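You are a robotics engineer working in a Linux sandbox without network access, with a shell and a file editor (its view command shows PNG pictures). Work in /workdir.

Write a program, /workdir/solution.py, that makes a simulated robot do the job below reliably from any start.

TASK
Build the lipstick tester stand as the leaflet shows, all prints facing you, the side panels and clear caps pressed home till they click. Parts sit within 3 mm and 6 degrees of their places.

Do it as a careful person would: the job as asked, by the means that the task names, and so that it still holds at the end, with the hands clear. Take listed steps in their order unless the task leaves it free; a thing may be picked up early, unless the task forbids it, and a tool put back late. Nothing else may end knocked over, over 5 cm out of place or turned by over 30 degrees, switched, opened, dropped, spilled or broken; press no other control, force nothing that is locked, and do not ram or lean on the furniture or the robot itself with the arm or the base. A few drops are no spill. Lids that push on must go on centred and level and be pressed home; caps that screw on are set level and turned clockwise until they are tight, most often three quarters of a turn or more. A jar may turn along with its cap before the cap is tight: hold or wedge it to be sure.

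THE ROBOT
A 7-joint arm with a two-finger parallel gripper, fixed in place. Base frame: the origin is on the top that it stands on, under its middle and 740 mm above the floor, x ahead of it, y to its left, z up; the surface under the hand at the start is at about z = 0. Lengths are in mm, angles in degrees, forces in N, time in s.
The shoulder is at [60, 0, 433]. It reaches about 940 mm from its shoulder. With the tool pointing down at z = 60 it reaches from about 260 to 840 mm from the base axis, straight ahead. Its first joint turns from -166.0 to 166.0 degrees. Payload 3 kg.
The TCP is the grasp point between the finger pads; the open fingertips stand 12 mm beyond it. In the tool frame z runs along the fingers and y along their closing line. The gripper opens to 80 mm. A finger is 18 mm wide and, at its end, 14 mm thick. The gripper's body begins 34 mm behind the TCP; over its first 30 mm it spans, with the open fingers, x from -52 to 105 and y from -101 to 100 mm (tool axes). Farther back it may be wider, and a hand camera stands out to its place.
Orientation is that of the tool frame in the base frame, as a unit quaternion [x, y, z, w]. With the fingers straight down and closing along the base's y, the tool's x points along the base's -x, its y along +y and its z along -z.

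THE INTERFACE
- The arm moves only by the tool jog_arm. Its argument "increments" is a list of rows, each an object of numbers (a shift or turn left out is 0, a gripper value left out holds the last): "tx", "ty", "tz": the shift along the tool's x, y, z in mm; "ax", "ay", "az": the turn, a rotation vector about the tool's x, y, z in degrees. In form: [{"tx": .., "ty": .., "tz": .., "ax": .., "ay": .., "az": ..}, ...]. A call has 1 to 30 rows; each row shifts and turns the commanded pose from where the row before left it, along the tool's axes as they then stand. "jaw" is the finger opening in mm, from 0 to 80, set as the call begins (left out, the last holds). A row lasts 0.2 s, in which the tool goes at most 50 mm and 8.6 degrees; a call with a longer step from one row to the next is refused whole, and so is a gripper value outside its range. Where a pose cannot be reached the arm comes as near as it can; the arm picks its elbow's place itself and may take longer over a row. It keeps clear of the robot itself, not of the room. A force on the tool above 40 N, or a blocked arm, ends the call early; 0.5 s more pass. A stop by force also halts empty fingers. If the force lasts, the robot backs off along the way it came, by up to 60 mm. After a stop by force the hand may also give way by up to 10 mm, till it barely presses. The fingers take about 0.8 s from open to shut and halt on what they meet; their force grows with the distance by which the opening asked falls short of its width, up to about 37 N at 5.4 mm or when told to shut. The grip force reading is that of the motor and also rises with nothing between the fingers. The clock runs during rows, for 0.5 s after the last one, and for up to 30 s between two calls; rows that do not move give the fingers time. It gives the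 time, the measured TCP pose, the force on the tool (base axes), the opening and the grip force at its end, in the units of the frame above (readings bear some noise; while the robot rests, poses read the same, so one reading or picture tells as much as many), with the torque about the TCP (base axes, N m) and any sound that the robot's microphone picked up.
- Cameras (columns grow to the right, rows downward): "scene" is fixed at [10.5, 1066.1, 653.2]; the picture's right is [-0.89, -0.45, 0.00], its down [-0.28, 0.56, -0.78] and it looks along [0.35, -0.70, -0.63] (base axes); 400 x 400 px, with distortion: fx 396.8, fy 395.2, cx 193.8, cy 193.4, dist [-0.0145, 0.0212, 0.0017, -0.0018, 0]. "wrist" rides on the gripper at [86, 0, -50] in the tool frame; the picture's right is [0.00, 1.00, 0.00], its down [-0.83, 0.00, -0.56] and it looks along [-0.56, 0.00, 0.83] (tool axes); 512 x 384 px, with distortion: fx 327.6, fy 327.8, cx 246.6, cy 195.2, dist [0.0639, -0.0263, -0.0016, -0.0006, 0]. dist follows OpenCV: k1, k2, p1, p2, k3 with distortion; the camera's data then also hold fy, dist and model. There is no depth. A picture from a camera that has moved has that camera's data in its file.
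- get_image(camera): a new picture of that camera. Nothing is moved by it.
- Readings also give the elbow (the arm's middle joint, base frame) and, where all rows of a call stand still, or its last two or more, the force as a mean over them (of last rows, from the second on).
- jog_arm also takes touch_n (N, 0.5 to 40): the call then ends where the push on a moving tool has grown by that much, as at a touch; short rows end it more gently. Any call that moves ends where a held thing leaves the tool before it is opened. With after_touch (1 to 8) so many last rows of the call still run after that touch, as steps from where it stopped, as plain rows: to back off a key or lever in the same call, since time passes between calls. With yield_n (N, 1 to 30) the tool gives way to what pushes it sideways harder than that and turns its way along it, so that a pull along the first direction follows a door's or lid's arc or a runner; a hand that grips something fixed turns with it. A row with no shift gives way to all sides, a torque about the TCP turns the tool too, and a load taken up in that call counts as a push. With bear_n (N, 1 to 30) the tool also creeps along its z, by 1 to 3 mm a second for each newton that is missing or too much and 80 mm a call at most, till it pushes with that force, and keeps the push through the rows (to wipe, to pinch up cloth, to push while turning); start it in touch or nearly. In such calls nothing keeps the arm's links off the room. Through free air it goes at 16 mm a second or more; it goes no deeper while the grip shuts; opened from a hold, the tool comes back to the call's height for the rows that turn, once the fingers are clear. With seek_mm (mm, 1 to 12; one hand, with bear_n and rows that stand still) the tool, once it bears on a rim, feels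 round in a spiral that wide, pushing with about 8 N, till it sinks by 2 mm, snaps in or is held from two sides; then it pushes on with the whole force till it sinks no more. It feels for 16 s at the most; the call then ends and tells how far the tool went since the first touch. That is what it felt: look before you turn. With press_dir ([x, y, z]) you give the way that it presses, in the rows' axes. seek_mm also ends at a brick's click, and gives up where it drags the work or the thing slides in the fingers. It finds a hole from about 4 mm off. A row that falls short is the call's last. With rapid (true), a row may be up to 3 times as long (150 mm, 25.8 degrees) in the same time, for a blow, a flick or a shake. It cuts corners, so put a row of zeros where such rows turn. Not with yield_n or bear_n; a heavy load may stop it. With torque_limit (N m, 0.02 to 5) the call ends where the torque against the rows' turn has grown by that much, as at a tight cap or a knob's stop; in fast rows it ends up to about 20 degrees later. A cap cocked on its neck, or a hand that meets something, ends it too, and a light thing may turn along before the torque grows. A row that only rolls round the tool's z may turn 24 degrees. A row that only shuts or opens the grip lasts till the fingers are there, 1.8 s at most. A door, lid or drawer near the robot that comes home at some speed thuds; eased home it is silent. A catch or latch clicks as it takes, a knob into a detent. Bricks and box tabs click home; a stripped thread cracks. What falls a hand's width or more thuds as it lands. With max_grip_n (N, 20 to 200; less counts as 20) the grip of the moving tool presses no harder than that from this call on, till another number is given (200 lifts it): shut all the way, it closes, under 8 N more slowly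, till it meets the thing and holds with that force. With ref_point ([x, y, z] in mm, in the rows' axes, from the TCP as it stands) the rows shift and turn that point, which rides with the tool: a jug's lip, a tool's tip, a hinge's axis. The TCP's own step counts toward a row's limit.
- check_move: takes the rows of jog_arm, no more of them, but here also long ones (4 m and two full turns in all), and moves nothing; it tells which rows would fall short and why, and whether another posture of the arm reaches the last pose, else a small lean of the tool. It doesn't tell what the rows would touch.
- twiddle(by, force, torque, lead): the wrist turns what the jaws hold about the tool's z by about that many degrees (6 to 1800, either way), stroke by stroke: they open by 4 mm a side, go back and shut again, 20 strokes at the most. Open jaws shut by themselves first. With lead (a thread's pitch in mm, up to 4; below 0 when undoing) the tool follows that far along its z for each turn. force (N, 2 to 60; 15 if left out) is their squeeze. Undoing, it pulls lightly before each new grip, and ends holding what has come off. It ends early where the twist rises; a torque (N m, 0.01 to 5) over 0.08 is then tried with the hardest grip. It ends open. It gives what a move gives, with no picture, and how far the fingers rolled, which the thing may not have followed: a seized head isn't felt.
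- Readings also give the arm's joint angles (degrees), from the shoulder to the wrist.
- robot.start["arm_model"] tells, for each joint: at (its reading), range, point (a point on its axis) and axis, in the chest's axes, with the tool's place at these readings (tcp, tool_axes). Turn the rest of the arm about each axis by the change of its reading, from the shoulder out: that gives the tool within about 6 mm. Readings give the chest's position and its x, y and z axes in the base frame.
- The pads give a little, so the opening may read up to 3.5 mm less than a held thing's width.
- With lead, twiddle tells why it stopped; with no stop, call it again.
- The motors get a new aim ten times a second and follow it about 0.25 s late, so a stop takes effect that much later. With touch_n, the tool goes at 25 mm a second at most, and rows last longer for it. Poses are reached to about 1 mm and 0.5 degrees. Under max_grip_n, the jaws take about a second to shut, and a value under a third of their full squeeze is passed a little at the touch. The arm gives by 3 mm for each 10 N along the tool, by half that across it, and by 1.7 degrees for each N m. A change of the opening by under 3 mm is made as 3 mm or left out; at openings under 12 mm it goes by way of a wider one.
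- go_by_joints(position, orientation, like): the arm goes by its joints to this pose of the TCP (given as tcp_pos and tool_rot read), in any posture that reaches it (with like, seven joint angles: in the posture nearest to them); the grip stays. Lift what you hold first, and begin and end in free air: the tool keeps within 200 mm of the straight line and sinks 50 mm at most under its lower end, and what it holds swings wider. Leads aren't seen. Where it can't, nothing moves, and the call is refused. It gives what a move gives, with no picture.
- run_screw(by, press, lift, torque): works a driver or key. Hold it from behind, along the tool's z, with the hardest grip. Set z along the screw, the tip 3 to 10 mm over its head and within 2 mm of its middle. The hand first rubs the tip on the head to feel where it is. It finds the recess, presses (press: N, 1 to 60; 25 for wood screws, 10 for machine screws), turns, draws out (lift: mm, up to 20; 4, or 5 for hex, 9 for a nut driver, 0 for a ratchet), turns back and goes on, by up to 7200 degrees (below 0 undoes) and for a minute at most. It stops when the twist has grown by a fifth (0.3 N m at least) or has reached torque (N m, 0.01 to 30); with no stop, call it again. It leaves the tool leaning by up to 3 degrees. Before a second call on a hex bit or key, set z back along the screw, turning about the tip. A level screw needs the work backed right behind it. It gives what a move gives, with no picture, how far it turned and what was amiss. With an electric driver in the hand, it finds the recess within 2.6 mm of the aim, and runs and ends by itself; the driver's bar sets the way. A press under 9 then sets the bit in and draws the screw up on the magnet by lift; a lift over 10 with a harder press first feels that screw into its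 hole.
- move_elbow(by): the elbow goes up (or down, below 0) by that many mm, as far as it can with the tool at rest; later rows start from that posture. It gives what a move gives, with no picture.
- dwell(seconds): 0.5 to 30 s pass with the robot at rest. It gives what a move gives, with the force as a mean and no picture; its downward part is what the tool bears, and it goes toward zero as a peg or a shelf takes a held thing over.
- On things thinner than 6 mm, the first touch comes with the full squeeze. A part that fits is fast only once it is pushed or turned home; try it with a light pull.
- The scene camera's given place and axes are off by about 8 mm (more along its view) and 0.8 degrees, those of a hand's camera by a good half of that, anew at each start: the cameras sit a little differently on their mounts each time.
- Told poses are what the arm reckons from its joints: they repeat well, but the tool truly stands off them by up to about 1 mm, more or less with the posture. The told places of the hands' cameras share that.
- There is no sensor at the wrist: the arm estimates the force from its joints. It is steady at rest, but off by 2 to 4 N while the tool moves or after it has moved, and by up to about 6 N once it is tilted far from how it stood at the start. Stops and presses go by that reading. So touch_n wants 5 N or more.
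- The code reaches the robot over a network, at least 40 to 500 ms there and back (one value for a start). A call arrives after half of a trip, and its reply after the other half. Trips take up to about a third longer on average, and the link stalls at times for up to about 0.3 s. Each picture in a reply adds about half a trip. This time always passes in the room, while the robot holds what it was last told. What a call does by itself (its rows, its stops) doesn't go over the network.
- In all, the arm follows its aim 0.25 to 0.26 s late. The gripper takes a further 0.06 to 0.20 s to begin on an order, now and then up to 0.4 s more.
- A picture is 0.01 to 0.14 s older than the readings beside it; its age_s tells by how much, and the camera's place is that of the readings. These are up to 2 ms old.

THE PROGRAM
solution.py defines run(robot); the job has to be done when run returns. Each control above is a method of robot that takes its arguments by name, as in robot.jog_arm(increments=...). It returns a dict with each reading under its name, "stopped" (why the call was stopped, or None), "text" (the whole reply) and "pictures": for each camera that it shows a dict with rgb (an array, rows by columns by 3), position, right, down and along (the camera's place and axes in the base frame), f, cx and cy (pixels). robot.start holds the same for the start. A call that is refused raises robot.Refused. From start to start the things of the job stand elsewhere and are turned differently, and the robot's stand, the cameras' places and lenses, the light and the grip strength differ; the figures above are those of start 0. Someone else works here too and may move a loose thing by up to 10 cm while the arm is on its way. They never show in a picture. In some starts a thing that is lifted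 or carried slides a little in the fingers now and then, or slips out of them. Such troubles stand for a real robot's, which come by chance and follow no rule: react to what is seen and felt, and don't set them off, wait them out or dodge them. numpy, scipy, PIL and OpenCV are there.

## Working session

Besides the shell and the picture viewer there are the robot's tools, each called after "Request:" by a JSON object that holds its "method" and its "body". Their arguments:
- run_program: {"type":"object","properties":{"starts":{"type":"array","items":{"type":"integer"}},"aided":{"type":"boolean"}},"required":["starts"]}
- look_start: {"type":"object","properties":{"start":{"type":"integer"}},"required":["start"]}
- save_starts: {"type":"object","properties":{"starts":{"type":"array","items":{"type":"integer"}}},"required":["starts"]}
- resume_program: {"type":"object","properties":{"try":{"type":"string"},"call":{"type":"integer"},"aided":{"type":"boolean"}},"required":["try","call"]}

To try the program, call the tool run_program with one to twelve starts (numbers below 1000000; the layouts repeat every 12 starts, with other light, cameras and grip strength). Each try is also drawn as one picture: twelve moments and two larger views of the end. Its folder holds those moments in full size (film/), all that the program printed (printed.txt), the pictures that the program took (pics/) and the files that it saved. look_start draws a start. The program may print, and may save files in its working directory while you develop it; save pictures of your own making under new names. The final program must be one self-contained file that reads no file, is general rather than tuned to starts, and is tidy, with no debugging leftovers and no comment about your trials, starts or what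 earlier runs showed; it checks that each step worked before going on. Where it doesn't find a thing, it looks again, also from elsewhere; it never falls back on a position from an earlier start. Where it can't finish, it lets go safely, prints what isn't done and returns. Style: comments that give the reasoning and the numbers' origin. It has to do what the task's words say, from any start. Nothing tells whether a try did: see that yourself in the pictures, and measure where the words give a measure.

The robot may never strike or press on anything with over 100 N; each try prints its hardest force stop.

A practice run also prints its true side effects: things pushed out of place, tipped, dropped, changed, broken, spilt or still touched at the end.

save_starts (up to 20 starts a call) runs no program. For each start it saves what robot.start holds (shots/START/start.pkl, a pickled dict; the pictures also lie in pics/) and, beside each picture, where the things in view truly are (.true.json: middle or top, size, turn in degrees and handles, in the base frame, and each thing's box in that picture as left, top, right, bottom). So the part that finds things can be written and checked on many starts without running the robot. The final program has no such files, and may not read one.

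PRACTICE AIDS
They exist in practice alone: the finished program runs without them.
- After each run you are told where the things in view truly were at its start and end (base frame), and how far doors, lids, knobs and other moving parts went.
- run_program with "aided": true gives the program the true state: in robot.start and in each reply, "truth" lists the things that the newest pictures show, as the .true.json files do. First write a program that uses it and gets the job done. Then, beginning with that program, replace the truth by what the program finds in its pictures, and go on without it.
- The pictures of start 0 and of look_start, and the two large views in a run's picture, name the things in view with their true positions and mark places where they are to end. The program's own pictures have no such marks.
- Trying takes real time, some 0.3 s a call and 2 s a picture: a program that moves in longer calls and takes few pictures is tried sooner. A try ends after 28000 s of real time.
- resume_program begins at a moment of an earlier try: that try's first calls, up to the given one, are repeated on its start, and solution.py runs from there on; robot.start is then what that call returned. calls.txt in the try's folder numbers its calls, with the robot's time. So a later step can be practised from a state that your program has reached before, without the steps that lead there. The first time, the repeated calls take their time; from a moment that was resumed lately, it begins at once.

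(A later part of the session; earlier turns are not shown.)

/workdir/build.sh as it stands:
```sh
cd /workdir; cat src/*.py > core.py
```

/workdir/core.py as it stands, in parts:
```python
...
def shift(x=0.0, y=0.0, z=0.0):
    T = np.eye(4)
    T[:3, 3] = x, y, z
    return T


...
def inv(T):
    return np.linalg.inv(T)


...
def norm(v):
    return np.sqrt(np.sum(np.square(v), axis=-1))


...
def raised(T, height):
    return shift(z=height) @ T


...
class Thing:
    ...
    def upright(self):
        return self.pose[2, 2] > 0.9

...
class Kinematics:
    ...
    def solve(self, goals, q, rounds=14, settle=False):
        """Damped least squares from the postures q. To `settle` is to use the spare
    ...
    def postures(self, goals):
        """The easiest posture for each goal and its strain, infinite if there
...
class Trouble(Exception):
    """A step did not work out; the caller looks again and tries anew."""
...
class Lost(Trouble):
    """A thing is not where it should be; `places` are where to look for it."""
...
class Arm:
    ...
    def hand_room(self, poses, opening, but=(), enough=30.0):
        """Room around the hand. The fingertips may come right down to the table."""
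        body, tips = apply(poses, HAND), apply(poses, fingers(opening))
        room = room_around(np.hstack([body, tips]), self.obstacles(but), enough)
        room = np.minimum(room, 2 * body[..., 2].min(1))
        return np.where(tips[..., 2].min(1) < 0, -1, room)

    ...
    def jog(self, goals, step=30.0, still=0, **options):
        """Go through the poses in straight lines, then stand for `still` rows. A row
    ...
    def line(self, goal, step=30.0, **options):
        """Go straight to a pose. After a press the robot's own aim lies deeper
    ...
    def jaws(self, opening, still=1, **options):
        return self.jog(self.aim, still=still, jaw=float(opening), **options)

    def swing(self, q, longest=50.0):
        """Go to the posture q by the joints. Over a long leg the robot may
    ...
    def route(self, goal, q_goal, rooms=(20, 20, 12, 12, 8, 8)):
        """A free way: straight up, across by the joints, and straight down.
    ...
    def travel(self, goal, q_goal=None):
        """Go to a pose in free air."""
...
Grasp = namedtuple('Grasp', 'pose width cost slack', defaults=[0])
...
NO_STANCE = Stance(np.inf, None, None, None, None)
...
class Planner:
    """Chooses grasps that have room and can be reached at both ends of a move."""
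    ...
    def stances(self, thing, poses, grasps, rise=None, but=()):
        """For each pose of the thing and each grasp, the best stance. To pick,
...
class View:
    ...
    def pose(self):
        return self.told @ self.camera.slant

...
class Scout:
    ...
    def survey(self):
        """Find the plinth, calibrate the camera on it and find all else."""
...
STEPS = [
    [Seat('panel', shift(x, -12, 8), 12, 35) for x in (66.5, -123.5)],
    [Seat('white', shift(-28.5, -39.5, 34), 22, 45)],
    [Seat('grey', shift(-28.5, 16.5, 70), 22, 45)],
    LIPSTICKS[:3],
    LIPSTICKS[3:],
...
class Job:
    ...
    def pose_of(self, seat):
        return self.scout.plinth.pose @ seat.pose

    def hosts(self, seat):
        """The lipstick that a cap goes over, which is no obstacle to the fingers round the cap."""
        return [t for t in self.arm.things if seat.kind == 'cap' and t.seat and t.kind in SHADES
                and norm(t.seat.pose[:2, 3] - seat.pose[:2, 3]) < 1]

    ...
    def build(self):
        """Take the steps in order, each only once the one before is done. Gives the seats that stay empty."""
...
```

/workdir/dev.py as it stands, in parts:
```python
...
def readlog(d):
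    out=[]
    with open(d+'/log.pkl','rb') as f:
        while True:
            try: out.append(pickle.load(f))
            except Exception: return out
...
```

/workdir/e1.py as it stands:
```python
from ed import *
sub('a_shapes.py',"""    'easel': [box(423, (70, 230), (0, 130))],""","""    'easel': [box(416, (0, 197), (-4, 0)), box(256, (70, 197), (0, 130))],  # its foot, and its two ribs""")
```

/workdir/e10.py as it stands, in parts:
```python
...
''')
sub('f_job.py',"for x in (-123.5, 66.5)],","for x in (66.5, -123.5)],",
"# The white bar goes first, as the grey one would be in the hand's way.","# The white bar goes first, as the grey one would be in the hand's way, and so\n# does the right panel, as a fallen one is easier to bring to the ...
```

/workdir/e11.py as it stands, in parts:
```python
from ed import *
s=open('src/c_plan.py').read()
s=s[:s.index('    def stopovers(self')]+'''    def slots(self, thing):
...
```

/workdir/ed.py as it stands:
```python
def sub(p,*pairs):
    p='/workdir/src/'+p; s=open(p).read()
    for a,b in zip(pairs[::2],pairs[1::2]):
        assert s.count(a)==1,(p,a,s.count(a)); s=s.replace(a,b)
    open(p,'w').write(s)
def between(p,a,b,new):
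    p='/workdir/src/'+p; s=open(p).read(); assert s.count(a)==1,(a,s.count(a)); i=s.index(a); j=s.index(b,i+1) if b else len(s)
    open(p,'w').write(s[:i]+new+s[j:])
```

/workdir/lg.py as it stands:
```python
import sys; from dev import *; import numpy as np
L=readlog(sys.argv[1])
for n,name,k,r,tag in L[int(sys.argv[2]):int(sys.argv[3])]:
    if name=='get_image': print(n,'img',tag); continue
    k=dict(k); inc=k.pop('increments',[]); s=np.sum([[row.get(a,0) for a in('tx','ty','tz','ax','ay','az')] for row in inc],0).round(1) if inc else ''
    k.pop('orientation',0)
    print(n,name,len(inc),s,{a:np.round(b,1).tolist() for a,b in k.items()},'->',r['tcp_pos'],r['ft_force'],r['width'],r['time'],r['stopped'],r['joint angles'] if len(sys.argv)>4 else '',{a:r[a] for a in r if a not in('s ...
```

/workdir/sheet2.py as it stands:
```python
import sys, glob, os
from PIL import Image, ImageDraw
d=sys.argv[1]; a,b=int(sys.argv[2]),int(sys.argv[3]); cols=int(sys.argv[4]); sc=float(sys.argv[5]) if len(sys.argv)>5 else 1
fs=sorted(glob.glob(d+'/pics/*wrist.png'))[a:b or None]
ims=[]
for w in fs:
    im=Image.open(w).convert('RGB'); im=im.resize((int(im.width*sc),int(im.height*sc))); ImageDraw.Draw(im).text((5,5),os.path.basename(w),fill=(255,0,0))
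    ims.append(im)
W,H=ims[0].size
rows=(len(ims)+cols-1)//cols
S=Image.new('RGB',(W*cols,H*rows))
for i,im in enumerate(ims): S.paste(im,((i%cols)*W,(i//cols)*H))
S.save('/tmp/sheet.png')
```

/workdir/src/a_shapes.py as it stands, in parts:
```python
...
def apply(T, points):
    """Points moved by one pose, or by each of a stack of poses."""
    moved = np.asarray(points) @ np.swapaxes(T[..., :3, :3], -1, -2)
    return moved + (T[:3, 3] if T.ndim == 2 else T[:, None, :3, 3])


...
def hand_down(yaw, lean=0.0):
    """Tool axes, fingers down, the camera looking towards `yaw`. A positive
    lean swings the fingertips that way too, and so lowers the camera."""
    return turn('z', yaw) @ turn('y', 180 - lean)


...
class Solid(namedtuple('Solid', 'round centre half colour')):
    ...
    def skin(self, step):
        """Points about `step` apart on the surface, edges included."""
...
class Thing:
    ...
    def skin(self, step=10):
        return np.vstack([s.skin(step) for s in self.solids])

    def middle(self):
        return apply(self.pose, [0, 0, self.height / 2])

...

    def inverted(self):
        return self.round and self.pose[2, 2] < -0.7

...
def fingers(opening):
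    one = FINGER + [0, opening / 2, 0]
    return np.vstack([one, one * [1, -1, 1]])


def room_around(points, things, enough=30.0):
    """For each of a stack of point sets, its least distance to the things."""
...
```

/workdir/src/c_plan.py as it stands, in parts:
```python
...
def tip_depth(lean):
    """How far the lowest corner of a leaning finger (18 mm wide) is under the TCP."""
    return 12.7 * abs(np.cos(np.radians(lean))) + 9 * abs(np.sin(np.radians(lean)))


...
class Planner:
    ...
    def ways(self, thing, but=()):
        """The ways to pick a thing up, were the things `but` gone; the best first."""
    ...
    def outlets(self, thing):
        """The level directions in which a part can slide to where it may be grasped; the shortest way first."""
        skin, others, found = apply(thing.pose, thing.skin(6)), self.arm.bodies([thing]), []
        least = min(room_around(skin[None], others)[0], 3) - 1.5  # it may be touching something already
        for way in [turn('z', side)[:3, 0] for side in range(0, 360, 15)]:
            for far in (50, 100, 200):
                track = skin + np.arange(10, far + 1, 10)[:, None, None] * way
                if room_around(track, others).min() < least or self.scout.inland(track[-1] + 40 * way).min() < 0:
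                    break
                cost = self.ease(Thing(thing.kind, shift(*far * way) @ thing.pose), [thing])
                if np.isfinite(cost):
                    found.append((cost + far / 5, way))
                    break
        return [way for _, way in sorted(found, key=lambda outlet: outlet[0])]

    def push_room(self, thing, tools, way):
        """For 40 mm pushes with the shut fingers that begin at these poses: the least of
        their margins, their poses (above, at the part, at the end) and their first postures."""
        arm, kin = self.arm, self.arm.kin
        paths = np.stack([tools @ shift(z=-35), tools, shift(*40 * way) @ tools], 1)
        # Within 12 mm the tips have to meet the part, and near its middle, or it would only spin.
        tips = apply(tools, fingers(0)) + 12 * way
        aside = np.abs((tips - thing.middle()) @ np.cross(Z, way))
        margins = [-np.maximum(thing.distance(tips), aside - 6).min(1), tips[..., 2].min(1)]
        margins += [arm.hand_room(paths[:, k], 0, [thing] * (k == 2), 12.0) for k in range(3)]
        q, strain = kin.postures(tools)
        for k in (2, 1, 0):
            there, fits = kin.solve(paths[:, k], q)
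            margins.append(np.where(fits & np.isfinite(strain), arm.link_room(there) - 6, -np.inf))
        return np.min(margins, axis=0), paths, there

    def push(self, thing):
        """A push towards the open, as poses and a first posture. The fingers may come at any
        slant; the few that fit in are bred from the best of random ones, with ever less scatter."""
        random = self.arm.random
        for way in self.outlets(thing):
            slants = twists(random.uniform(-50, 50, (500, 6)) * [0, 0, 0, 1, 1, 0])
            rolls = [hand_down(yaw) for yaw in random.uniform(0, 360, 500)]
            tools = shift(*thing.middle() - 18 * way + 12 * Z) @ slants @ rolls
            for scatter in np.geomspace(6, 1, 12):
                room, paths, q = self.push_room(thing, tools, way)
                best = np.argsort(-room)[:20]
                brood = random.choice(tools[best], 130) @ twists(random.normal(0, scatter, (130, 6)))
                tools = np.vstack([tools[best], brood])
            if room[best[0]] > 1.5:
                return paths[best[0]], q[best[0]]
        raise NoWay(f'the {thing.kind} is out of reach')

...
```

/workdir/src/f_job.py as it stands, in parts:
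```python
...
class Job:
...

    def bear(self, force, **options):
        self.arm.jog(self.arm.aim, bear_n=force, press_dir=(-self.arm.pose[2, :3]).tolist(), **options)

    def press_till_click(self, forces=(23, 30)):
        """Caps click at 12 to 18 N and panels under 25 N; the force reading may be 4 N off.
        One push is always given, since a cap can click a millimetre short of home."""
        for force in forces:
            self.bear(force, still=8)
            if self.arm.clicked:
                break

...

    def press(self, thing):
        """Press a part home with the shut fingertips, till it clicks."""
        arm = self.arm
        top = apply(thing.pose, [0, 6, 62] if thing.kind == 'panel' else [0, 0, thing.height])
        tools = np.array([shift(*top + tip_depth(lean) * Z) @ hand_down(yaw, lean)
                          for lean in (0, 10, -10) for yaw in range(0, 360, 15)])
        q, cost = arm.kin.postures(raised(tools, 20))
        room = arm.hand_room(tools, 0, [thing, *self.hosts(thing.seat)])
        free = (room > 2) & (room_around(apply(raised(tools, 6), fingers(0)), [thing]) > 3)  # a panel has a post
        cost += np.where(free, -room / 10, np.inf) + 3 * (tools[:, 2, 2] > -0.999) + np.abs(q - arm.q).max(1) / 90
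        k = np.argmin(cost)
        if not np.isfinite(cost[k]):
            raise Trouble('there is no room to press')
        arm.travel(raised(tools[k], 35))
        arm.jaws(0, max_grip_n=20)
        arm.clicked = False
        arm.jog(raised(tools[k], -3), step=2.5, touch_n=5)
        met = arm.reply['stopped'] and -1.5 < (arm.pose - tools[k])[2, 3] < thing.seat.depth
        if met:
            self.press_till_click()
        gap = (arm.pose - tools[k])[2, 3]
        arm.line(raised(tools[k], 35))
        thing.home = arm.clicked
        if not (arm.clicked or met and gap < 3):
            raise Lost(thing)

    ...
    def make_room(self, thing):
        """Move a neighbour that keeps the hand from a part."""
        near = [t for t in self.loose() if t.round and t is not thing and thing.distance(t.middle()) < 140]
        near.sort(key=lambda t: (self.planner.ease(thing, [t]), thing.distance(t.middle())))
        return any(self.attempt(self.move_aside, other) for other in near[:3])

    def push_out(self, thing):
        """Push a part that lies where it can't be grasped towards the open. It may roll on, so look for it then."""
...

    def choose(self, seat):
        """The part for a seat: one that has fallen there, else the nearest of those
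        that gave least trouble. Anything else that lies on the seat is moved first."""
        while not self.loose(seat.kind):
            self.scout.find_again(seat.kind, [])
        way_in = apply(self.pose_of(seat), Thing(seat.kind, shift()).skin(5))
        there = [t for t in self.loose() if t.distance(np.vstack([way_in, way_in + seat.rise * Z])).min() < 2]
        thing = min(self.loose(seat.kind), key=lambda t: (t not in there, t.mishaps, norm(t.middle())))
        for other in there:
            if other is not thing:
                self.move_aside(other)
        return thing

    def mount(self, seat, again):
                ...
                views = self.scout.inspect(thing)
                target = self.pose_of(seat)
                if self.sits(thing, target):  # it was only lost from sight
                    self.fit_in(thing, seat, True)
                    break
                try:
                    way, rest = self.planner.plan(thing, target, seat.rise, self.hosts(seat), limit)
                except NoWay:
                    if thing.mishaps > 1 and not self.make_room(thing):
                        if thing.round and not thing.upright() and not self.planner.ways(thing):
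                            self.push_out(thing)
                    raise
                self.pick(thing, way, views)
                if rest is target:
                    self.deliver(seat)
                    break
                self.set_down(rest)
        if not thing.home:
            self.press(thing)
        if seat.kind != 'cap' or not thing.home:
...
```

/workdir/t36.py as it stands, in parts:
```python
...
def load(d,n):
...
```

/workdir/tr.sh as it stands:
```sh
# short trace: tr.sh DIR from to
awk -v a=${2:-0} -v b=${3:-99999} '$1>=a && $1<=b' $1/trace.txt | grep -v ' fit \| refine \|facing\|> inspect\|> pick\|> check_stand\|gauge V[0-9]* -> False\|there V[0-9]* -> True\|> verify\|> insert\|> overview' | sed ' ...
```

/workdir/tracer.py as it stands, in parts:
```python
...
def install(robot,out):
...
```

```bash
cd /workdir && cat > racktest.py <<'EOF'
# dev: drop a panel on its way several times, and bring it back to the rack
import core,tracer,numpy as np,dev
from core import *
def run(robot):
    r=dev.Log(robot); tracer.D['states']=open('states.pkl','wb'); tracer.install(r,open('trace.txt','w'))
    g=np.random.default_rng(int(abs(robot.start['pictures']['wrist']['f']*1000)))
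    job=Job(r); job.scout.survey(); arm=job.arm; del core.STEPS[1:]; job.clear_back=lambda:None
    insert=Job.insert; left=[3]; stances=Planner.stances
    def ins(s,seat):
        t=arm.held
        if left[0]>0:
            left[0]-=1
            st=s.planner.stances(t,[s.pose_of(seat)],[Grasp(inv(arm.hold),arm.grip,0)],seat.rise,s.hosts(seat))[0][0]
            lift,stops=arm.route(st.start,st.q)
            if lift: arm.line(raised(arm.pose,lift))
            path=np.vstack([np.linspace(a,b,10) for a,b in zip(stops,stops[1:])]); k=int(g.uniform(0.2,0.95)*len(path))
            for q in stops[1:k//10+1]: arm.swing(q)
            arm.swing(path[k])
            arm.held=None; arm.jog(arm.aim@shift(*g.normal(0,6,2)),jaw=arm.width+25.,still=5); print(r.n,'DROP',arm.pose[:3,3].round())
            raise Lost(t,[arm.pose[:3,3]])
        insert(s,seat)
    Job.insert=ins
    def st(s,thing,poses,grasps,rise=None,but=()):
        out=stances(s,thing,poses,grasps,rise,but)
        if rise and not thing.upright() and len(poses) and abs(poses[0][2,3]-8)<.1 and grasps and abs(grasps[0].pose[0,1])<.9: out[0]=[NO_STANCE]*len(grasps)
        return out
    Planner.stances=st
    core.print=lambda *a:print(r.n,*a)
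    job.scout.survey=lambda:None
    print('left',[s.kind for s in job.build()])
EOF
cat > solution.py <<'EOF'
import sys; sys.path.insert(0,'/workdir')
from racktest import run
EOF
```

```text
(no output)
```

Request:
{"method": "run_program", "body": {"starts": [104,103,101,98]}}

```text
start 104: the program ran to its end; ended at 683 s after 394 calls; force stops 1, the hardest at 40 N; side effects: none; picture: runs/062_start104/film.png
truly, at the start (base frame, mm): lipstick stand plinth middle [574.0, 61.0, 10.0], turned -132.0 degrees; white tier bar middle [348.0, 247.0, 9.0], turned -64.0 degrees; ruby tester lipstick middle [799.0, 150.0, 38.0], turned -147.0 degrees; coral tester lipstick middle [873.0, 215.0, 38.0], turned 163.0 degrees; peony tester lipstick middle [735.0, 74.0, 38.0], turned -136.0 degrees; grey tier bar middle [244.0, 83.0, 9.0], turned 34.0 degrees; violet tester lipstick middle [437.0, 108.0, 38.0], turned -81.0 degrees; cocoa tester lipstick middle [498.0, 392.0, 38.0], turned 115.0 degrees; sand tester lipstick middle [520.0, 222.0, 38.0], turned 37.0 degrees; header card middle [406.0, -155.0, 104.0], turned -139.0 degrees; applicator pot middle [496.0, -224.0, 27.0], turned -2.0 degrees; stepped side panel middle [366.0, -48.0, 58.0], turned -139.0 degrees; clear lipstick cap middle [499.0, 160.0, 11.0], turned -117.0 degrees; clear lipstick cap middle [730.0, 271.0, 27.0], turned -135.0 degrees; clear lipstick cap middle [553.0, 296.0, 11.0], turned 154.0 degrees; clear lipstick cap middle [819.0, 363.0, 11.0], turned 121.0 degrees
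truly, at the end (base frame, mm): lipstick stand plinth middle [574.0, 61.0, 10.0], turned -132.0 degrees; white tier bar middle [318.0, 294.0, 9.0], turned -63.0 degrees; ruby tester lipstick middle [799.0, 150.0, 38.0], turned -147.0 degrees; coral tester lipstick middle [873.0, 215.0, 38.0], turned 163.0 degrees; peony tester lipstick middle [735.0, 74.0, 38.0], turned -136.0 degrees; grey tier bar middle [244.0, 83.0, 9.0], turned 34.0 degrees; violet tester lipstick middle [437.0, 108.0, 38.0], turned -81.0 degrees; cocoa tester lipstick middle [498.0, 392.0, 38.0], turned 115.0 degrees; sand tester lipstick middle [520.0, 222.0, 38.0], turned 37.0 degrees; header card middle [406.0, -155.0, 104.0], turned -139.0 degrees; applicator pot middle [496.0, -224.0, 27.0], turned -2.0 degrees; stepped side panel middle [521.0, 20.0, 50.0], turned -132.0 degrees; stepped side panel middle [648.0, 161.0, 50.0], turned -132.0 degrees; clear lipstick cap middle [499.0, 160.0, 11.0], turned -117.0 degrees; clear lipstick cap middle [730.0, 271.0, 27.0], turned -135.0 degrees; clear lipstick cap middle [553.0, 296.0, 11.0], turned 154.0 degrees
82 DROP [433. -11. 238.]
82 Looking again: the panel is not where it should be.
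116 DROP [562.  16. 239.]
116 Looking again: the panel is not where it should be.
218 DROP [507.   6. 177.]
218 Looking again: the panel is not where it should be.
left []

start 103: the program ran to its end; ended at 472 s after 225 calls; force stops 0; side effects: none; picture: runs/062_start103/film.png
truly, at the start (base frame, mm): lipstick stand plinth middle [334.0, -370.0, 10.0], turned -180.0 degrees; white tier bar middle [363.0, -180.0, 9.0], turned 177.0 degrees; ruby tester lipstick middle [716.0, -413.0, 38.0], turned 45.0 degrees; coral tester lipstick middle [505.0, -468.0, 38.0], turned 179.0 degrees; peony tester lipstick middle [665.0, -546.0, 38.0], turned 161.0 degrees; grey tier bar middle [338.0, -258.0, 9.0], turned 179.0 degrees; violet tester lipstick middle [706.0, -140.0, 38.0], turned -160.0 degrees; cocoa tester lipstick middle [728.0, -191.0, 38.0], turned 140.0 degrees; sand tester lipstick middle [464.0, -108.0, 38.0], turned -170.0 degrees; header card middle [43.0, -389.0, 104.0], turned 180.0 degrees; stepped side panel middle [83.0, -282.0, 58.0], turned 180.0 degrees; stepped side panel middle [3.0, -282.0, 58.0], turned 180.0 degrees; clear lipstick cap middle [725.0, -337.0, 11.0], turned 113.0 degrees; clear lipstick cap middle [614.0, -81.0, 11.0], turned 132.0 degrees; clear lipstick cap middle [424.0, -53.0, 11.0], turned -44.0 degrees; clear lipstick cap middle [596.0, -529.0, 11.0], turned 4.0 degrees
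truly, at the end (base frame, mm): lipstick stand plinth middle [334.0, -370.0, 10.0], turned -180.0 degrees; white tier bar middle [363.0, -180.0, 9.0], turned 177.0 degrees; ruby tester lipstick middle [716.0, -413.0, 38.0], turned 45.0 degrees; coral tester lipstick middle [505.0, -468.0, 38.0], turned 179.0 degrees; peony tester lipstick middle [665.0, -546.0, 38.0], turned 161.0 degrees; grey tier bar middle [338.0, -258.0, 9.0], turned 179.0 degrees; violet tester lipstick middle [706.0, -140.0, 38.0], turned -160.0 degrees; cocoa tester lipstick middle [728.0, -191.0, 38.0], turned 140.0 degrees; sand tester lipstick middle [464.0, -108.0, 38.0], turned -170.0 degrees; header card middle [43.0, -389.0, 104.0], turned 180.0 degrees; applicator pot middle [181.0, -100.0, 27.0], turned 122.0 degrees; stepped side panel middle [267.0, -358.0, 50.0], turned -180.0 degrees; stepped side panel middle [457.0, -357.0, 50.0], turned -180.0 degrees; clear lipstick cap middle [262.0, -129.0, 11.0], turned -170.0 degrees; clear lipstick cap middle [725.0, -337.0, 11.0], turned 113.0 degrees; clear lipstick cap middle [614.0, -81.0, 11.0], turned 132.0 degrees
76 DROP [ 311. -262.  219.]
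76 Looking again: the panel is not where it should be.
112 DROP [ 259. -400.  235.]
112 Looking again: the panel is not where it should be.
145 DROP [ 266. -369.   99.]
left []

start 101: the program ran to its end; ended at 679 s after 411 calls; force stops 0; side effects: none; picture: runs/062_start101/film.png
truly, at the start (base frame, mm): lipstick stand plinth middle [409.0, 342.0, 10.0], turned -94.0 degrees; white tier bar middle [128.0, 394.0, 9.0], turned -142.0 degrees; ruby tester lipstick middle [473.0, 538.0, 38.0], turned -27.0 degrees; coral tester lipstick middle [555.0, 627.0, 38.0], turned -56.0 degrees; peony tester lipstick middle [360.0, 718.0, 38.0], turned -172.0 degrees; grey tier bar middle [270.0, 363.0, 9.0], turned -91.0 degrees; violet tester lipstick middle [480.0, 693.0, 38.0], turned -4.0 degrees; cocoa tester lipstick middle [204.0, 510.0, 38.0], turned -68.0 degrees; sand tester lipstick middle [512.0, 634.0, 38.0], turned 22.0 degrees; header card middle [432.0, 70.0, 104.0], turned -83.0 degrees; applicator pot middle [172.0, 248.0, 27.0], turned 54.0 degrees; stepped side panel middle [321.0, 97.0, 58.0], turned -83.0 degrees; stepped side panel middle [331.0, 17.0, 58.0], turned -83.0 degrees; clear lipstick cap middle [424.0, 577.0, 11.0], turned 95.0 degrees; clear lipstick cap middle [215.0, 732.0, 11.0], turned 85.0 degrees; clear lipstick cap middle [269.0, 713.0, 11.0], turned 53.0 degrees
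truly, at the end (base frame, mm): lipstick stand plinth middle [409.0, 342.0, 10.0], turned -94.0 degrees; white tier bar middle [128.0, 394.0, 9.0], turned -142.0 degrees; ruby tester lipstick middle [473.0, 538.0, 38.0], turned -27.0 degrees; coral tester lipstick middle [555.0, 627.0, 38.0], turned -56.0 degrees; peony tester lipstick middle [360.0, 718.0, 38.0], turned -172.0 degrees; grey tier bar middle [270.0, 363.0, 9.0], turned -91.0 degrees; violet tester lipstick middle [480.0, 693.0, 38.0], turned -4.0 degrees; cocoa tester lipstick middle [204.0, 510.0, 38.0], turned -68.0 degrees; sand tester lipstick middle [512.0, 634.0, 38.0], turned 22.0 degrees; header card middle [432.0, 70.0, 104.0], turned -83.0 degrees; applicator pot middle [172.0, 248.0, 27.0], turned 54.0 degrees; stepped side panel middle [471.0, 232.0, 24.0], turned 176.0 degrees; stepped side panel middle [406.0, 466.0, 50.0], turned -94.0 degrees; clear lipstick cap middle [424.0, 577.0, 11.0], turned 95.0 degrees; clear lipstick cap middle [215.0, 732.0, 11.0], turned 85.0 degrees; clear lipstick cap middle [269.0, 713.0, 11.0], turned 53.0 degrees
74 DROP [346. 201. 189.]
74 Looking again: the panel is not where it should be.
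110 DROP [439. 279. 242.]
110 Looking again: the panel is not where it should be.
133 Trying again: no grasp of the panel has room.
227 DROP [408. 423. 163.]
227 Looking again: the panel is not where it should be.
251 Trying again: no grasp of the panel has room.
335 Trying again: no grasp of the panel has room.
349 Trying again: no grasp of the panel has room.
362 Trying again: no grasp of the panel has room.
375 Trying again: no grasp of the panel has room.
386 Trying again: no grasp of the panel has room.
400 Trying again: no grasp of the panel has room.
411 Trying again: no grasp of the panel has room.
left ['panel']

start 98: the program ran to its end; ended at 661 s after 355 calls; force stops 0; side effects: none; picture: runs/062_start98/film.png
truly, at the start (base frame, mm): lipstick stand plinth middle [597.0, 91.0, 10.0], turned -141.0 degrees; white tier bar middle [460.0, 253.0, 9.0], turned -132.0 degrees; ruby tester lipstick middle [469.0, 470.0, 38.0], turned 7.0 degrees; coral tester lipstick middle [890.0, 231.0, 38.0], turned -159.0 degrees; peony tester lipstick middle [796.0, 230.0, 38.0], turned -130.0 degrees; grey tier bar middle [525.0, 202.0, 9.0], turned -130.0 degrees; violet tester lipstick middle [840.0, 273.0, 38.0], turned 134.0 degrees; cocoa tester lipstick middle [803.0, 179.0, 38.0], turned 31.0 degrees; sand tester lipstick middle [398.0, 314.0, 38.0], turned -55.0 degrees; header card middle [431.0, -134.0, 104.0], turned -137.0 degrees; applicator pot middle [323.0, 251.0, 27.0], turned 19.0 degrees; stepped side panel middle [388.0, -28.0, 58.0], turned -137.0 degrees; stepped side panel middle [329.0, -82.0, 58.0], turned -137.0 degrees; clear lipstick cap middle [546.0, 507.0, 11.0], turned 82.0 degrees; clear lipstick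 cap middle [612.0, 320.0, 11.0], turned 153.0 degrees; clear lipstick cap middle [619.0, 526.0, 11.0], turned -122.0 degrees
truly, at the end (base frame, mm): lipstick stand plinth middle [597.0, 91.0, 10.0], turned -141.0 degrees; white tier bar middle [460.0, 253.0, 9.0], turned -132.0 degrees; ruby tester lipstick middle [469.0, 470.0, 38.0], turned 7.0 degrees; coral tester lipstick middle [890.0, 231.0, 38.0], turned -159.0 degrees; peony tester lipstick middle [796.0, 230.0, 38.0], turned -130.0 degrees; grey tier bar middle [525.0, 202.0, 9.0], turned -130.0 degrees; violet tester lipstick middle [840.0, 273.0, 38.0], turned 134.0 degrees; cocoa tester lipstick middle [803.0, 179.0, 38.0], turned 31.0 degrees; sand tester lipstick middle [398.0, 314.0, 38.0], turned -55.0 degrees; header card middle [431.0, -134.0, 104.0], turned -137.0 degrees; applicator pot middle [323.0, 251.0, 27.0], turned 19.0 degrees; stepped side panel middle [685.0, 179.0, 50.0], turned -141.0 degrees; stepped side panel middle [538.0, 58.0, 50.0], turned -141.0 degrees; clear lipstick cap middle [546.0, 507.0, 11.0], turned 82.0 degrees; clear lipstick cap middle [612.0, 320.0, 11.0], turned 153.0 degrees; clear lipstick cap middle [619.0, 526.0, 11.0], turned -122.0 degrees
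75 DROP [455.  -9. 192.]
75 Looking again: the panel is not where it should be.
110 DROP [587.  56. 167.]
110 Looking again: the panel is not where it should be.
210 DROP [529.  35. 153.]
210 Looking again: the panel is not where it should be.
238 Looking again: the panel is not where it should be.
319 Trying again: it does not go in.
left []
```

```bash
cd /workdir; for s in 104 101 98; do echo == $s; sh tr.sh runs/062_start$s 70 450 150 | grep -v 'search\|> find_again\|> mount\|! mount\|! insert\|> press' | cut -c1-150 | head -32; done; python3 lg.py runs/062_start104 0 400 | grep -i 'force\|above' | grep -v touch | cut -c1-260
```

```text
== 104
 104 179 53 plan panel(365.8 -48.1 16.0 y-138.9) (648.7 160.3 8.0 y-132.3) 35 [] 9 -> [way(c0.8 grasp(0 9 57 lean10 c0.2) yaw-49 tilt10 o18) (648.7 16
 139 243 72 plan panel(554.9 16.5 23.7 top>-135 t90) (520.8 19.7 8.0 y-132.3) 35 [] 9 -> [way(c13.9 grasp(-11 6 31 lean90 c5.2) yaw135 tilt4 o74) (440
 151 267 76 > set_down (440.8 300.3 3.0 top>120 t90)
 157 282 78 feel_in (420.1 324.1 13.8 y-150.0 t175.5) 0.00 -> [0.81 False]
 169 297 82 plan panel(441.0 301.3 3.6 top>120 t90) (520.8 19.7 8.0 y-132.3) 35 [] 25 -> [way(c10.8 grasp(-13 28 81 lean45 c10.5) yaw120 tilt45 o28) (
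 178 314 83 > set_down (365.8 -47.8 16.0 y41.1)
 185 330 86 feel_in (337.9 -35.0 97.3 top>41 t135) 10.00 -> [0.37 True]
 201 351 88 plan panel(365.7 -47.9 16.2 y41.4) (520.8 19.7 8.0 y-132.3) 35 [] inf -> [way(c1.0 grasp(0 9 57 lean10 c0.2) yaw-49 tilt10 o18) (520.8 19.
 243 421 106 plan panel(458.2 36.8 24.3 top>150 t106) (648.7 160.3 8.0 y-132.3) 35 [] 9 -> [way(c14.8 grasp(-10 7 31 lean90 c4.8) yaw-119 tilt16 o68) 
 255 443 109 > set_down (440.8 300.3 3.0 top>120 t90)
 262 458 110 feel_in (419.0 323.5 13.2 y30.0 t172.4) 0.00 -> [0.46 False]
 275 475 115 plan panel(440.7 301.8 3.7 top>120 t90) (648.7 160.3 8.0 y-132.3) 35 [] 25 -> [way(c10.8 grasp(-13 28 81 lean45 c10.5) yaw119 tilt45 o28)
 284 490 116 > set_down (365.8 -47.8 16.0 y41.1)
 291 506 118 feel_in (337.6 -35.3 97.0 top>41 t135) 10.00 -> [-0.16 True]
 306 527 121 plan panel(365.2 -48.2 15.9 y41.0) (648.7 160.3 8.0 y-132.3) 35 [] inf -> [way(c1.0 grasp(0 9 57 lean10 c0.2) yaw-49 tilt10 o18) (648.7 1
 322 556 124 feel_in (655.3 154.2 65.4 y-42.3 t170.0) 12 -> [1.37 True]
 338 578 129 plan panel(506.2 24.3 23.0 top>26 t90) (520.6 19.9 8.0 y-132.3) 35 [] 9 -> [way(c18.7 grasp(13 25 58 lean45 c9.2) yaw26 tilt45 o62) (365.
 348 598 131 > set_down (365.8 -47.8 16.0 y41.1)
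 354 614 134 feel_in (359.2 -20.4 73.5 top>-139 t135) 10.00 -> [0.67 True]
 365 629 136 plan panel(366.0 -47.4 16.0 y41.1) (520.6 19.9 8.0 y-132.3) 35 [] 25 -> [way(c1.0 grasp(0 9 57 lean10 c0.2) yaw-49 tilt10 o18) (520.6 19.
 384 667 142 feel_in (527.3 13.8 65.4 y-42.3 t170.0) 12 -> [1.17 True]
== 101
 98 161 47 plan panel(320.4 96.0 16.0 y-83.6) (406.0 464.9 8.0 y-94.3) 35 [] 9 -> [way(c1.4 grasp(0 9 57 lean10 c0.2) yaw6 tilt10 o18) (406.0 464.9 8.
 133 216 60 ! plan NoWay no grasp of the panel has room
 133 216 60 > make_room panel(471.6 272.2 24.5 top>-91 t91)
 146 234 65 plan panel(354.6 207.0 22.6 top>-75 t82) (406.0 464.9 8.0 y-94.3) 35 [] 9 -> [way(c18.6 grasp(-13 -35 24 lean90 c10.3) yaw-165 tilt9 o60) 
 155 250 66 > set_down (27.3 427.5 3.0 top>90 t90)
 162 267 68 feel_in (62.4 451.5 16.1 y180.0 t177.1) 0.00 -> [-0.45 False]
 176 285 72 plan panel(25.2 426.4 2.9 top>91 t90) (406.0 464.9 8.0 y-94.3) 35 [] 25 -> [way(c9.2 grasp(-13 25 59 lean45 c9.2) yaw90 tilt45 o62) (329.1
 185 300 73 > set_down (329.1 16.9 16.0 y96.8)
 191 317 76 feel_in (305.8 0.9 75.1 top>97 t135) 10.00 -> [-0.48 True]
 209 344 83 plan panel(329.0 16.6 12.4 y95.5) (406.0 464.9 8.0 y-94.3) 35 [] inf -> [way(c2.1 grasp(0 9 56 lean0 c0.0) yaw5 tilt2 o18) (406.0 464.9 8.
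 251 422 106 ! plan NoWay no grasp of the panel has room
 251 422 106 > make_room panel(472.0 273.0 23.3 top>-92 t90)
 259 435 113 plan panel(389.2 469.4 23.0 top>-154 t90) (406.0 464.9 8.0 y-94.3) 35 [] 9 -> [way(c20.5 grasp(-13 25 56 lean45 c9.1) yaw-154 tilt45 o62)
 269 453 114 > set_down (329.1 16.9 16.0 y96.8)
 275 472 119 feel_in (305.8 1.0 72.5 top>97 t135) 10.00 -> [-0.35 True]
 288 491 122 plan panel(328.6 16.9 16.0 y96.8) (406.0 464.9 8.0 y-94.3) 35 [] 25 -> [way(c2.2 grasp(0 9 56 lean0 c0.0) yaw7 tilt0 o18) (406.0 464.9 8.
 311 533 129 feel_in (414.9 464.2 64.0 y-4.3 t180.0) 12 -> [0.90 True]
 335 569 135 ! plan NoWay no grasp of the panel has room
 335 569 135 > make_room panel(472.0 272.7 23.4 top>-92 t90)
 349 589 140 ! plan NoWay no grasp of the panel has room
 349 589 140 > make_room panel(471.9 272.8 23.4 top>-92 t90)
 362 609 146 ! plan NoWay no grasp of the panel has room
 362 609 146 > make_room panel(472.1 272.7 23.7 top>-92 t90)
 375 628 151 ! plan NoWay no grasp of the panel has room
 375 628 151 > make_room panel(471.7 272.4 24.0 top>-91 t90)
 386 642 154 ! plan NoWay no grasp of the panel has room
 386 642 154 > make_room panel(471.6 273.1 23.6 top>-91 t90)
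 400 663 158 ! plan NoWay no grasp of the panel has room
 400 663 158 > make_room panel(471.8 272.8 23.4 top>-91 t90)
 411 678 161 ! plan NoWay no grasp of the panel has room
 411 678 161 > make_room panel(471.8 272.2 24.8 top>-92 t91)
== 98
 98 191 51 plan panel(388.5 -28.2 16.0 y-137.4) (686.3 178.8 8.0 y-140.7) 35 [] 9 -> [way(c0.5 grasp(0 9 56 lean0 c0.0) yaw-47 tilt0 o18) (686.3 178.8
 135 257 64 plan panel(465.7 5.5 29.2 top>-43 t90) (539.3 58.5 8.0 y-140.7) 35 [] 9 -> [way(c17.3 grasp(12 -37 24 lean90 c9.4) yaw-133 tilt19 o60) (30
 147 282 66 > set_down (304.9 313.1 3.0 top>90 t90)
 155 303 68 feel_in (268.2 337.1 14.5 y180.0 t166.6) 0.00 -> [1.49 False]
 169 324 73 plan panel(305.3 313.5 4.1 top>90 t91) (539.3 58.5 8.0 y-140.7) 35 [] 25 -> [way(c10.1 grasp(13 28 74 lean46 c10.0) yaw90 tilt45 o28) (388
 178 343 74 > set_down (388.8 -28.2 16.0 y42.8)
 185 361 77 feel_in (379.4 1.2 89.7 top>-137 t134) 10.00 -> [0.64 True]
 197 380 80 plan panel(389.0 -29.1 16.2 y42.7) (539.3 58.5 8.0 y-140.7) 35 [] inf -> [way(c0.8 grasp(0 9 57 lean10 c0.2) yaw-47 tilt10 o18) (539.3 58.
 229 438 90 plan panel(585.8 60.5 16.0 y-136.7) (686.3 178.8 8.0 y-140.7) 35 [] 9 -> [way(c2.9 grasp(0 9 60 lean30 c2.2) yaw-47 tilt30 o18) (686.3 178
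 238 452 90 ! pick Lost the panel is not where it should be
 260 487 96 plan panel(528.6 41.1 21.2 y-159.8) (539.3 58.5 8.0 y-140.7) 35 [] 9 -> [way(c0.2 grasp(0 9 56 lean0 c0.0) yaw110 tilt0 o18) (539.3 58.5 8
 273 512 98 feel_in (545.0 51.5 64.0 y-50.7 t180.0) 12 -> [2.10 True]
 291 541 102 plan panel(585.5 60.6 16.0 y-136.4) (686.6 178.7 8.0 y-140.7) 35 [] 9 -> [way(c5.6 grasp(0 9 57 lean10 c0.2) yaw-46 tilt10 o14) (686.6 17
 304 562 103 feel_in (692.3 171.7 65.4 y129.3 t170.0) 12 -> [26.87 False]
 311 572 104 feel_in (692.4 171.8 65.4 y129.3 t170.0) 12 -> [26.67 False]
 318 583 104 feel_in (692.3 171.8 65.4 y129.3 t170.0) 12 -> [26.57 False]
 319 584 104 > set_down (586.8 61.6 16.0 y-139.4)
 324 609 105 feel_in (592.7 54.8 73.4 y130.6 t170.0) 10.00 -> [17.07 False]
 333 624 107 plan panel(588.2 59.1 16.0 y-137.7) (686.6 178.7 8.0 y-140.7) 35 [] 9 -> [way(c4.7 grasp(0 9 57 lean10 c0.2) yaw-48 tilt10 o14) (686.6 17
 347 648 108 feel_in (692.3 171.8 65.4 y129.3 t170.0) 12 -> [-2.73 True]
```

```bash
cd /workdir && python3 lg.py runs/062_start104 0 400 | grep -v 'None' | grep -v ' img' | cut -c1-230 | grep -v 'touch' | head -5; ls runs/061_start107/pics/*wrist.png | tail -22 | tr '\n' ' ' | sed 's/runs.061_start107.pics.//g'; python3 sheet2.py runs/061_start107 -20 0 5 0.5; cp /tmp/sheet.png /tmp/s107.png; python3 sheet2.py runs/056_start85 -20 0 5 0.5; python3 -c "
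from PIL import Image
a,b=Image.open('/tmp/s107.png'),Image.open('/tmp/sheet.png'); S=Image.new('RGB',(a.width,a.height*2)); S.paste(a,(0,0)); S.paste(b,(0,a.height)); S.save('/tmp/sheet.png')"
```

```text
788_wrist.png 791_wrist.png 796_wrist.png 814_wrist.png 821_wrist.png 830_wrist.png 840_wrist.png 844_wrist.png 848_wrist.png 850_wrist.png 855_wrist.png 863_wrist.png 867_wrist.png 874_wrist.png 877_wrist.png 880_wrist.png 882_wrist.png 887_wrist.png 895_wrist.png 905_wrist.png 909_wrist.png 911_wrist.png 
```

View /tmp/sheet.png

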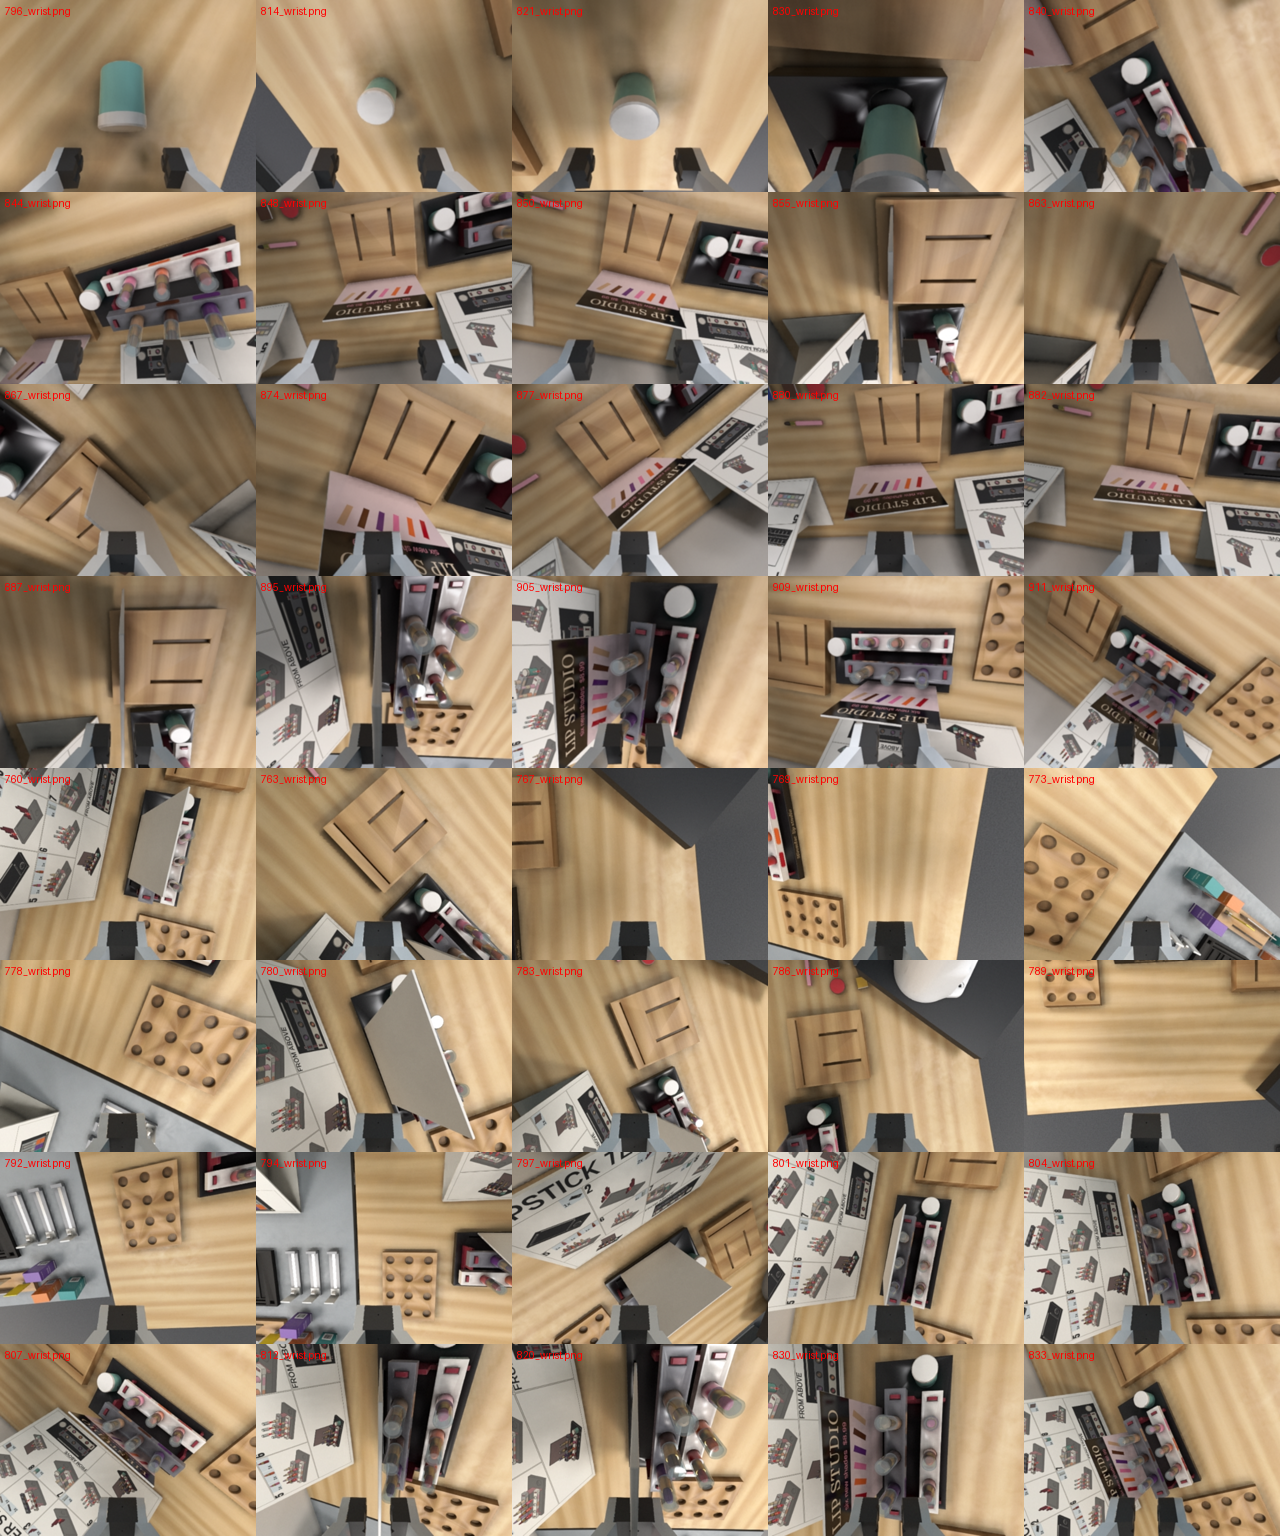

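```bash
cd /workdir && python3 - <<'EOF'
from dev import *
for n,name,k,r,tag in readlog('runs/062_start104'):
    if r.get('stopped') and 'touch_n' not in k and 'bear_n' not in k or 'above' in str(r.get('stopped')) or max(map(abs,r.get('ft_force',[0])))>25: print(n,name,{a:b for a,b in k.items() if a!='increments'},r['tcp_pos'],r['ft_force'],r['stopped'])
EOF
```

```text
(no output)
```

```bash
cd /workdir && python3 - <<'EOF'
from dev import *
import numpy as np
L=readlog('runs/062_start104'); print(len(L))
for n,name,k,r,tag in L:
    if r.get('stopped') or np.linalg.norm(r.get('ft_force',[0]))>15: print(n,name,{a:b for a,b in k.items() if a not in('increments','press_dir')},r['tcp_pos'],r['ft_force'],str(r['stopped'])[:130])
EOF
```

```text
395
157 jog_arm {'touch_n': 5} [420.1, 324.4, 14.6] [0.2, -0.8, 0.2] stopped in row 17: the force on the tool changed by as much as was asked; the commanded pose now lies on the row's line, as far al
185 jog_arm {'touch_n': 5} [338.0, -35.1, 97.7] [0.3, -2.4, -0.6] stopped in row 17: the force on the tool changed by as much as was asked; the commanded pose now lies on the row's line, as far al
262 jog_arm {'touch_n': 5} [418.9, 324.8, 13.7] [1.5, -1.4, -0.8] stopped in row 16: the force on the tool passed its limit at 40 N (the readings are from after the stop); the commanded pose is no
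291 jog_arm {'touch_n': 5} [337.9, -35.4, 96.8] [0.3, -2.6, 0.1] stopped in row 17: the force on the tool changed by as much as was asked; the commanded pose now lies on the row's line, as far al
322 jog_arm {'touch_n': 5} [656.0, 154.0, 66.8] [0.6, -0.9, -0.1] stopped in row 16: the force on the tool changed by as much as was asked; the commanded pose now lies on the row's line, as far al
323 jog_arm {'bear_n': 23} [656.0, 154.2, 65.1] [-11.3, -4.2, 24.0] None
354 jog_arm {'touch_n': 5} [359.2, -20.6, 74.2] [0.0, -0.7, -0.9] stopped in row 16: the force on the tool changed by as much as was asked; the commanded pose now lies on the row's line, as far al
384 jog_arm {'touch_n': 5} [527.5, 13.6, 66.6] [1.2, -1.1, 1.5] stopped in row 16: the force on the tool changed by as much as was asked; the commanded pose now lies on the row's line, as far al
385 jog_arm {'bear_n': 23} [527.6, 13.8, 65.4] [-5.6, -2.5, 21.9] None
```

```bash
cd /workdir && cat > e12.py <<'EOF'
from ed import *
sub('c_plan.py','''"""The level directions in which a part can slide to where it may be grasped; the shortest way first."""''',
'''"""The level shifts by which a part can slide to where it may be grasped; the shortest first."""''',
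"found.append((cost + far / 5, way))","found.append((cost + far / 5, far * way))",
"        for way in self.outlets(thing):\n","        for way in map(unit, self.outlets(thing)):\n",
'''    def push_room(self, thing, tools, way):''','''    def fingertip(self, thing, top, but=(), way=0 * Z):
        """The easiest pose, if any, in which the shut fingers touch a point from above and can shift by `way`."""
        arm, leans = self.arm, np.repeat((0, 10, -10, 25, -25) if way.any() else (0, 10, -10), 24)
        tools = np.array([shift(*top + tip_depth(lean) * Z) @ hand_down(15 * k, lean) for k, lean in enumerate(leans)])
        q, cost = arm.kin.postures(raised(tools, 20))
        room = np.min([arm.hand_room(shift(*s * way) @ tools, 0, [thing, *but]) for s in np.linspace(0, 1, 5)], axis=0)
        free = (room > 2) & (room_around(apply(raised(tools, 6), fingers(0)), [thing]) > 3)  # a panel has a post
        free &= arm.kin.solve(shift(*way) @ tools, q)[1]
        cost += np.where(free, -room / 10, np.inf) + 0.3 * np.abs(leans) + np.abs(q - arm.q).max(1) / 90
        return tools[np.argmin(cost)] if np.isfinite(cost.min()) else None

    def push_room(self, thing, tools, way):''')
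s=open('src/f_job.py').read()
a=s.index("        tools = np.array([shift(*top + tip_depth(lean) * Z)"); b=s.index("        thing.home = arm.clicked\n        if not (arm.clicked or met")
s=s[:a]+'''        tool = self.planner.fingertip(thing, top, self.hosts(thing.seat))
        if tool is None:
            raise Trouble('there is no room to press')
        met = self.touch(tool) and -1.5 < (arm.pose - tool)[2, 3] < thing.seat.depth
        if met:
            self.press_till_click()
        gap = (arm.pose - tool)[2, 3]
        arm.line(raised(tool, 35))
'''+s[b:]
open('src/f_job.py','w').write(s)
sub('f_job.py','''    def press(self, thing):''','''    def touch(self, tool):
        """Lower the shut fingertips to a pose and a little beyond. Gives if they met something."""
        arm = self.arm
        arm.travel(raised(tool, 35))
        arm.jaws(0, max_grip_n=20)
        arm.clicked = False
        return arm.jog(raised(tool, -3), step=2.5, touch_n=5)['stopped']

    def press(self, thing):''',
'''    def bear(self, force, **options):
        self.arm.jog(self.arm.aim, bear_n=force, press_dir=(-self.arm.pose[2, :3]).tolist(), **options)
''','''    def bear(self, force, way=0 * Z, **options):
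        self.arm.jog(shift(*way) @ self.arm.aim, bear_n=force, press_dir=(-self.arm.pose[2, :3]).tolist(), **options)
''',
'''    def choose(self, seat):''','''    def drag_out(self, thing):
        """Press on a flat part that can't be grasped where it lies, and draw it into the open."""
        top = apply(thing.pose, thing.skin(6)).mean(0) + thing.solids[0].half.min() * Z
        for way in self.planner.outlets(thing):
            tool = self.planner.fingertip(thing, top, way=way)
            if tool is not None:
                if self.touch(tool):
                    self.bear(7, way, step=7)
                self.arm.line(raised(self.arm.pose, 35))
                raise Lost(thing, [thing.middle() + way])

    def choose(self, seat):''',
'''                    if thing.mishaps > 1 and not self.make_room(thing):
                        if thing.round and not thing.upright() and not self.planner.ways(thing):
                            self.push_out(thing)
''','''                    if thing.mishaps > 1 and not self.make_room(thing):
                        if thing.lying() and not self.planner.ways(thing):
                            (self.push_out if thing.round else self.drag_out)(thing)
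''')
sub('a_shapes.py','''    def inverted(self):''','''    def lying(self):
        return abs(self.pose[2, 2]) < 0.7 if self.round else abs(self.pose[2, self.solids[0].half.argmin()]) > 0.8

    def inverted(self):''')
EOF
PYTHONPATH=. python3 e12.py && sh build.sh && cat > t74.py <<'EOF'
from t72 import *
cs,rs=pickle.load(open('/tmp/mc72.pkl','rb'))
def one(c):
    job,t=build(c); job.scout.slots=c[8]; P=job.planner; t0=time.process_time()
    top=apply(t.pose,t.skin(6)).mean(0)+t.solids[0].half.min()*Z
    out=P.outlets(t); return c[0],len(out),[(int(norm(w)),P.fingertip(t,top,way=w) is not None) for w in out[:6]],round(time.process_time()-t0)
from multiprocessing import Pool
with Pool(2) as p:
    for r in p.map(one,[c for c,r in zip(cs,rs) if r[0]=='!']): print(r)
EOF
python3 t74.py
```

```text
(0, 9, [(50, True), (49, True), (49, True), (50, True), (50, True), (49, True)], 5)
(0, 5, [(50, True), (50, True), (49, True), (50, True), (100, True)], 6)
(4, 12, [(50, True), (49, True), (49, True), (50, True), (50, True), (50, True)], 7)
(4, 7, [(50, True), (50, True), (50, True), (50, True), (50, True), (49, True)], 4)
(4, 15, [(50, True), (49, True), (49, True), (50, True), (50, True), (50, True)], 8)
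```

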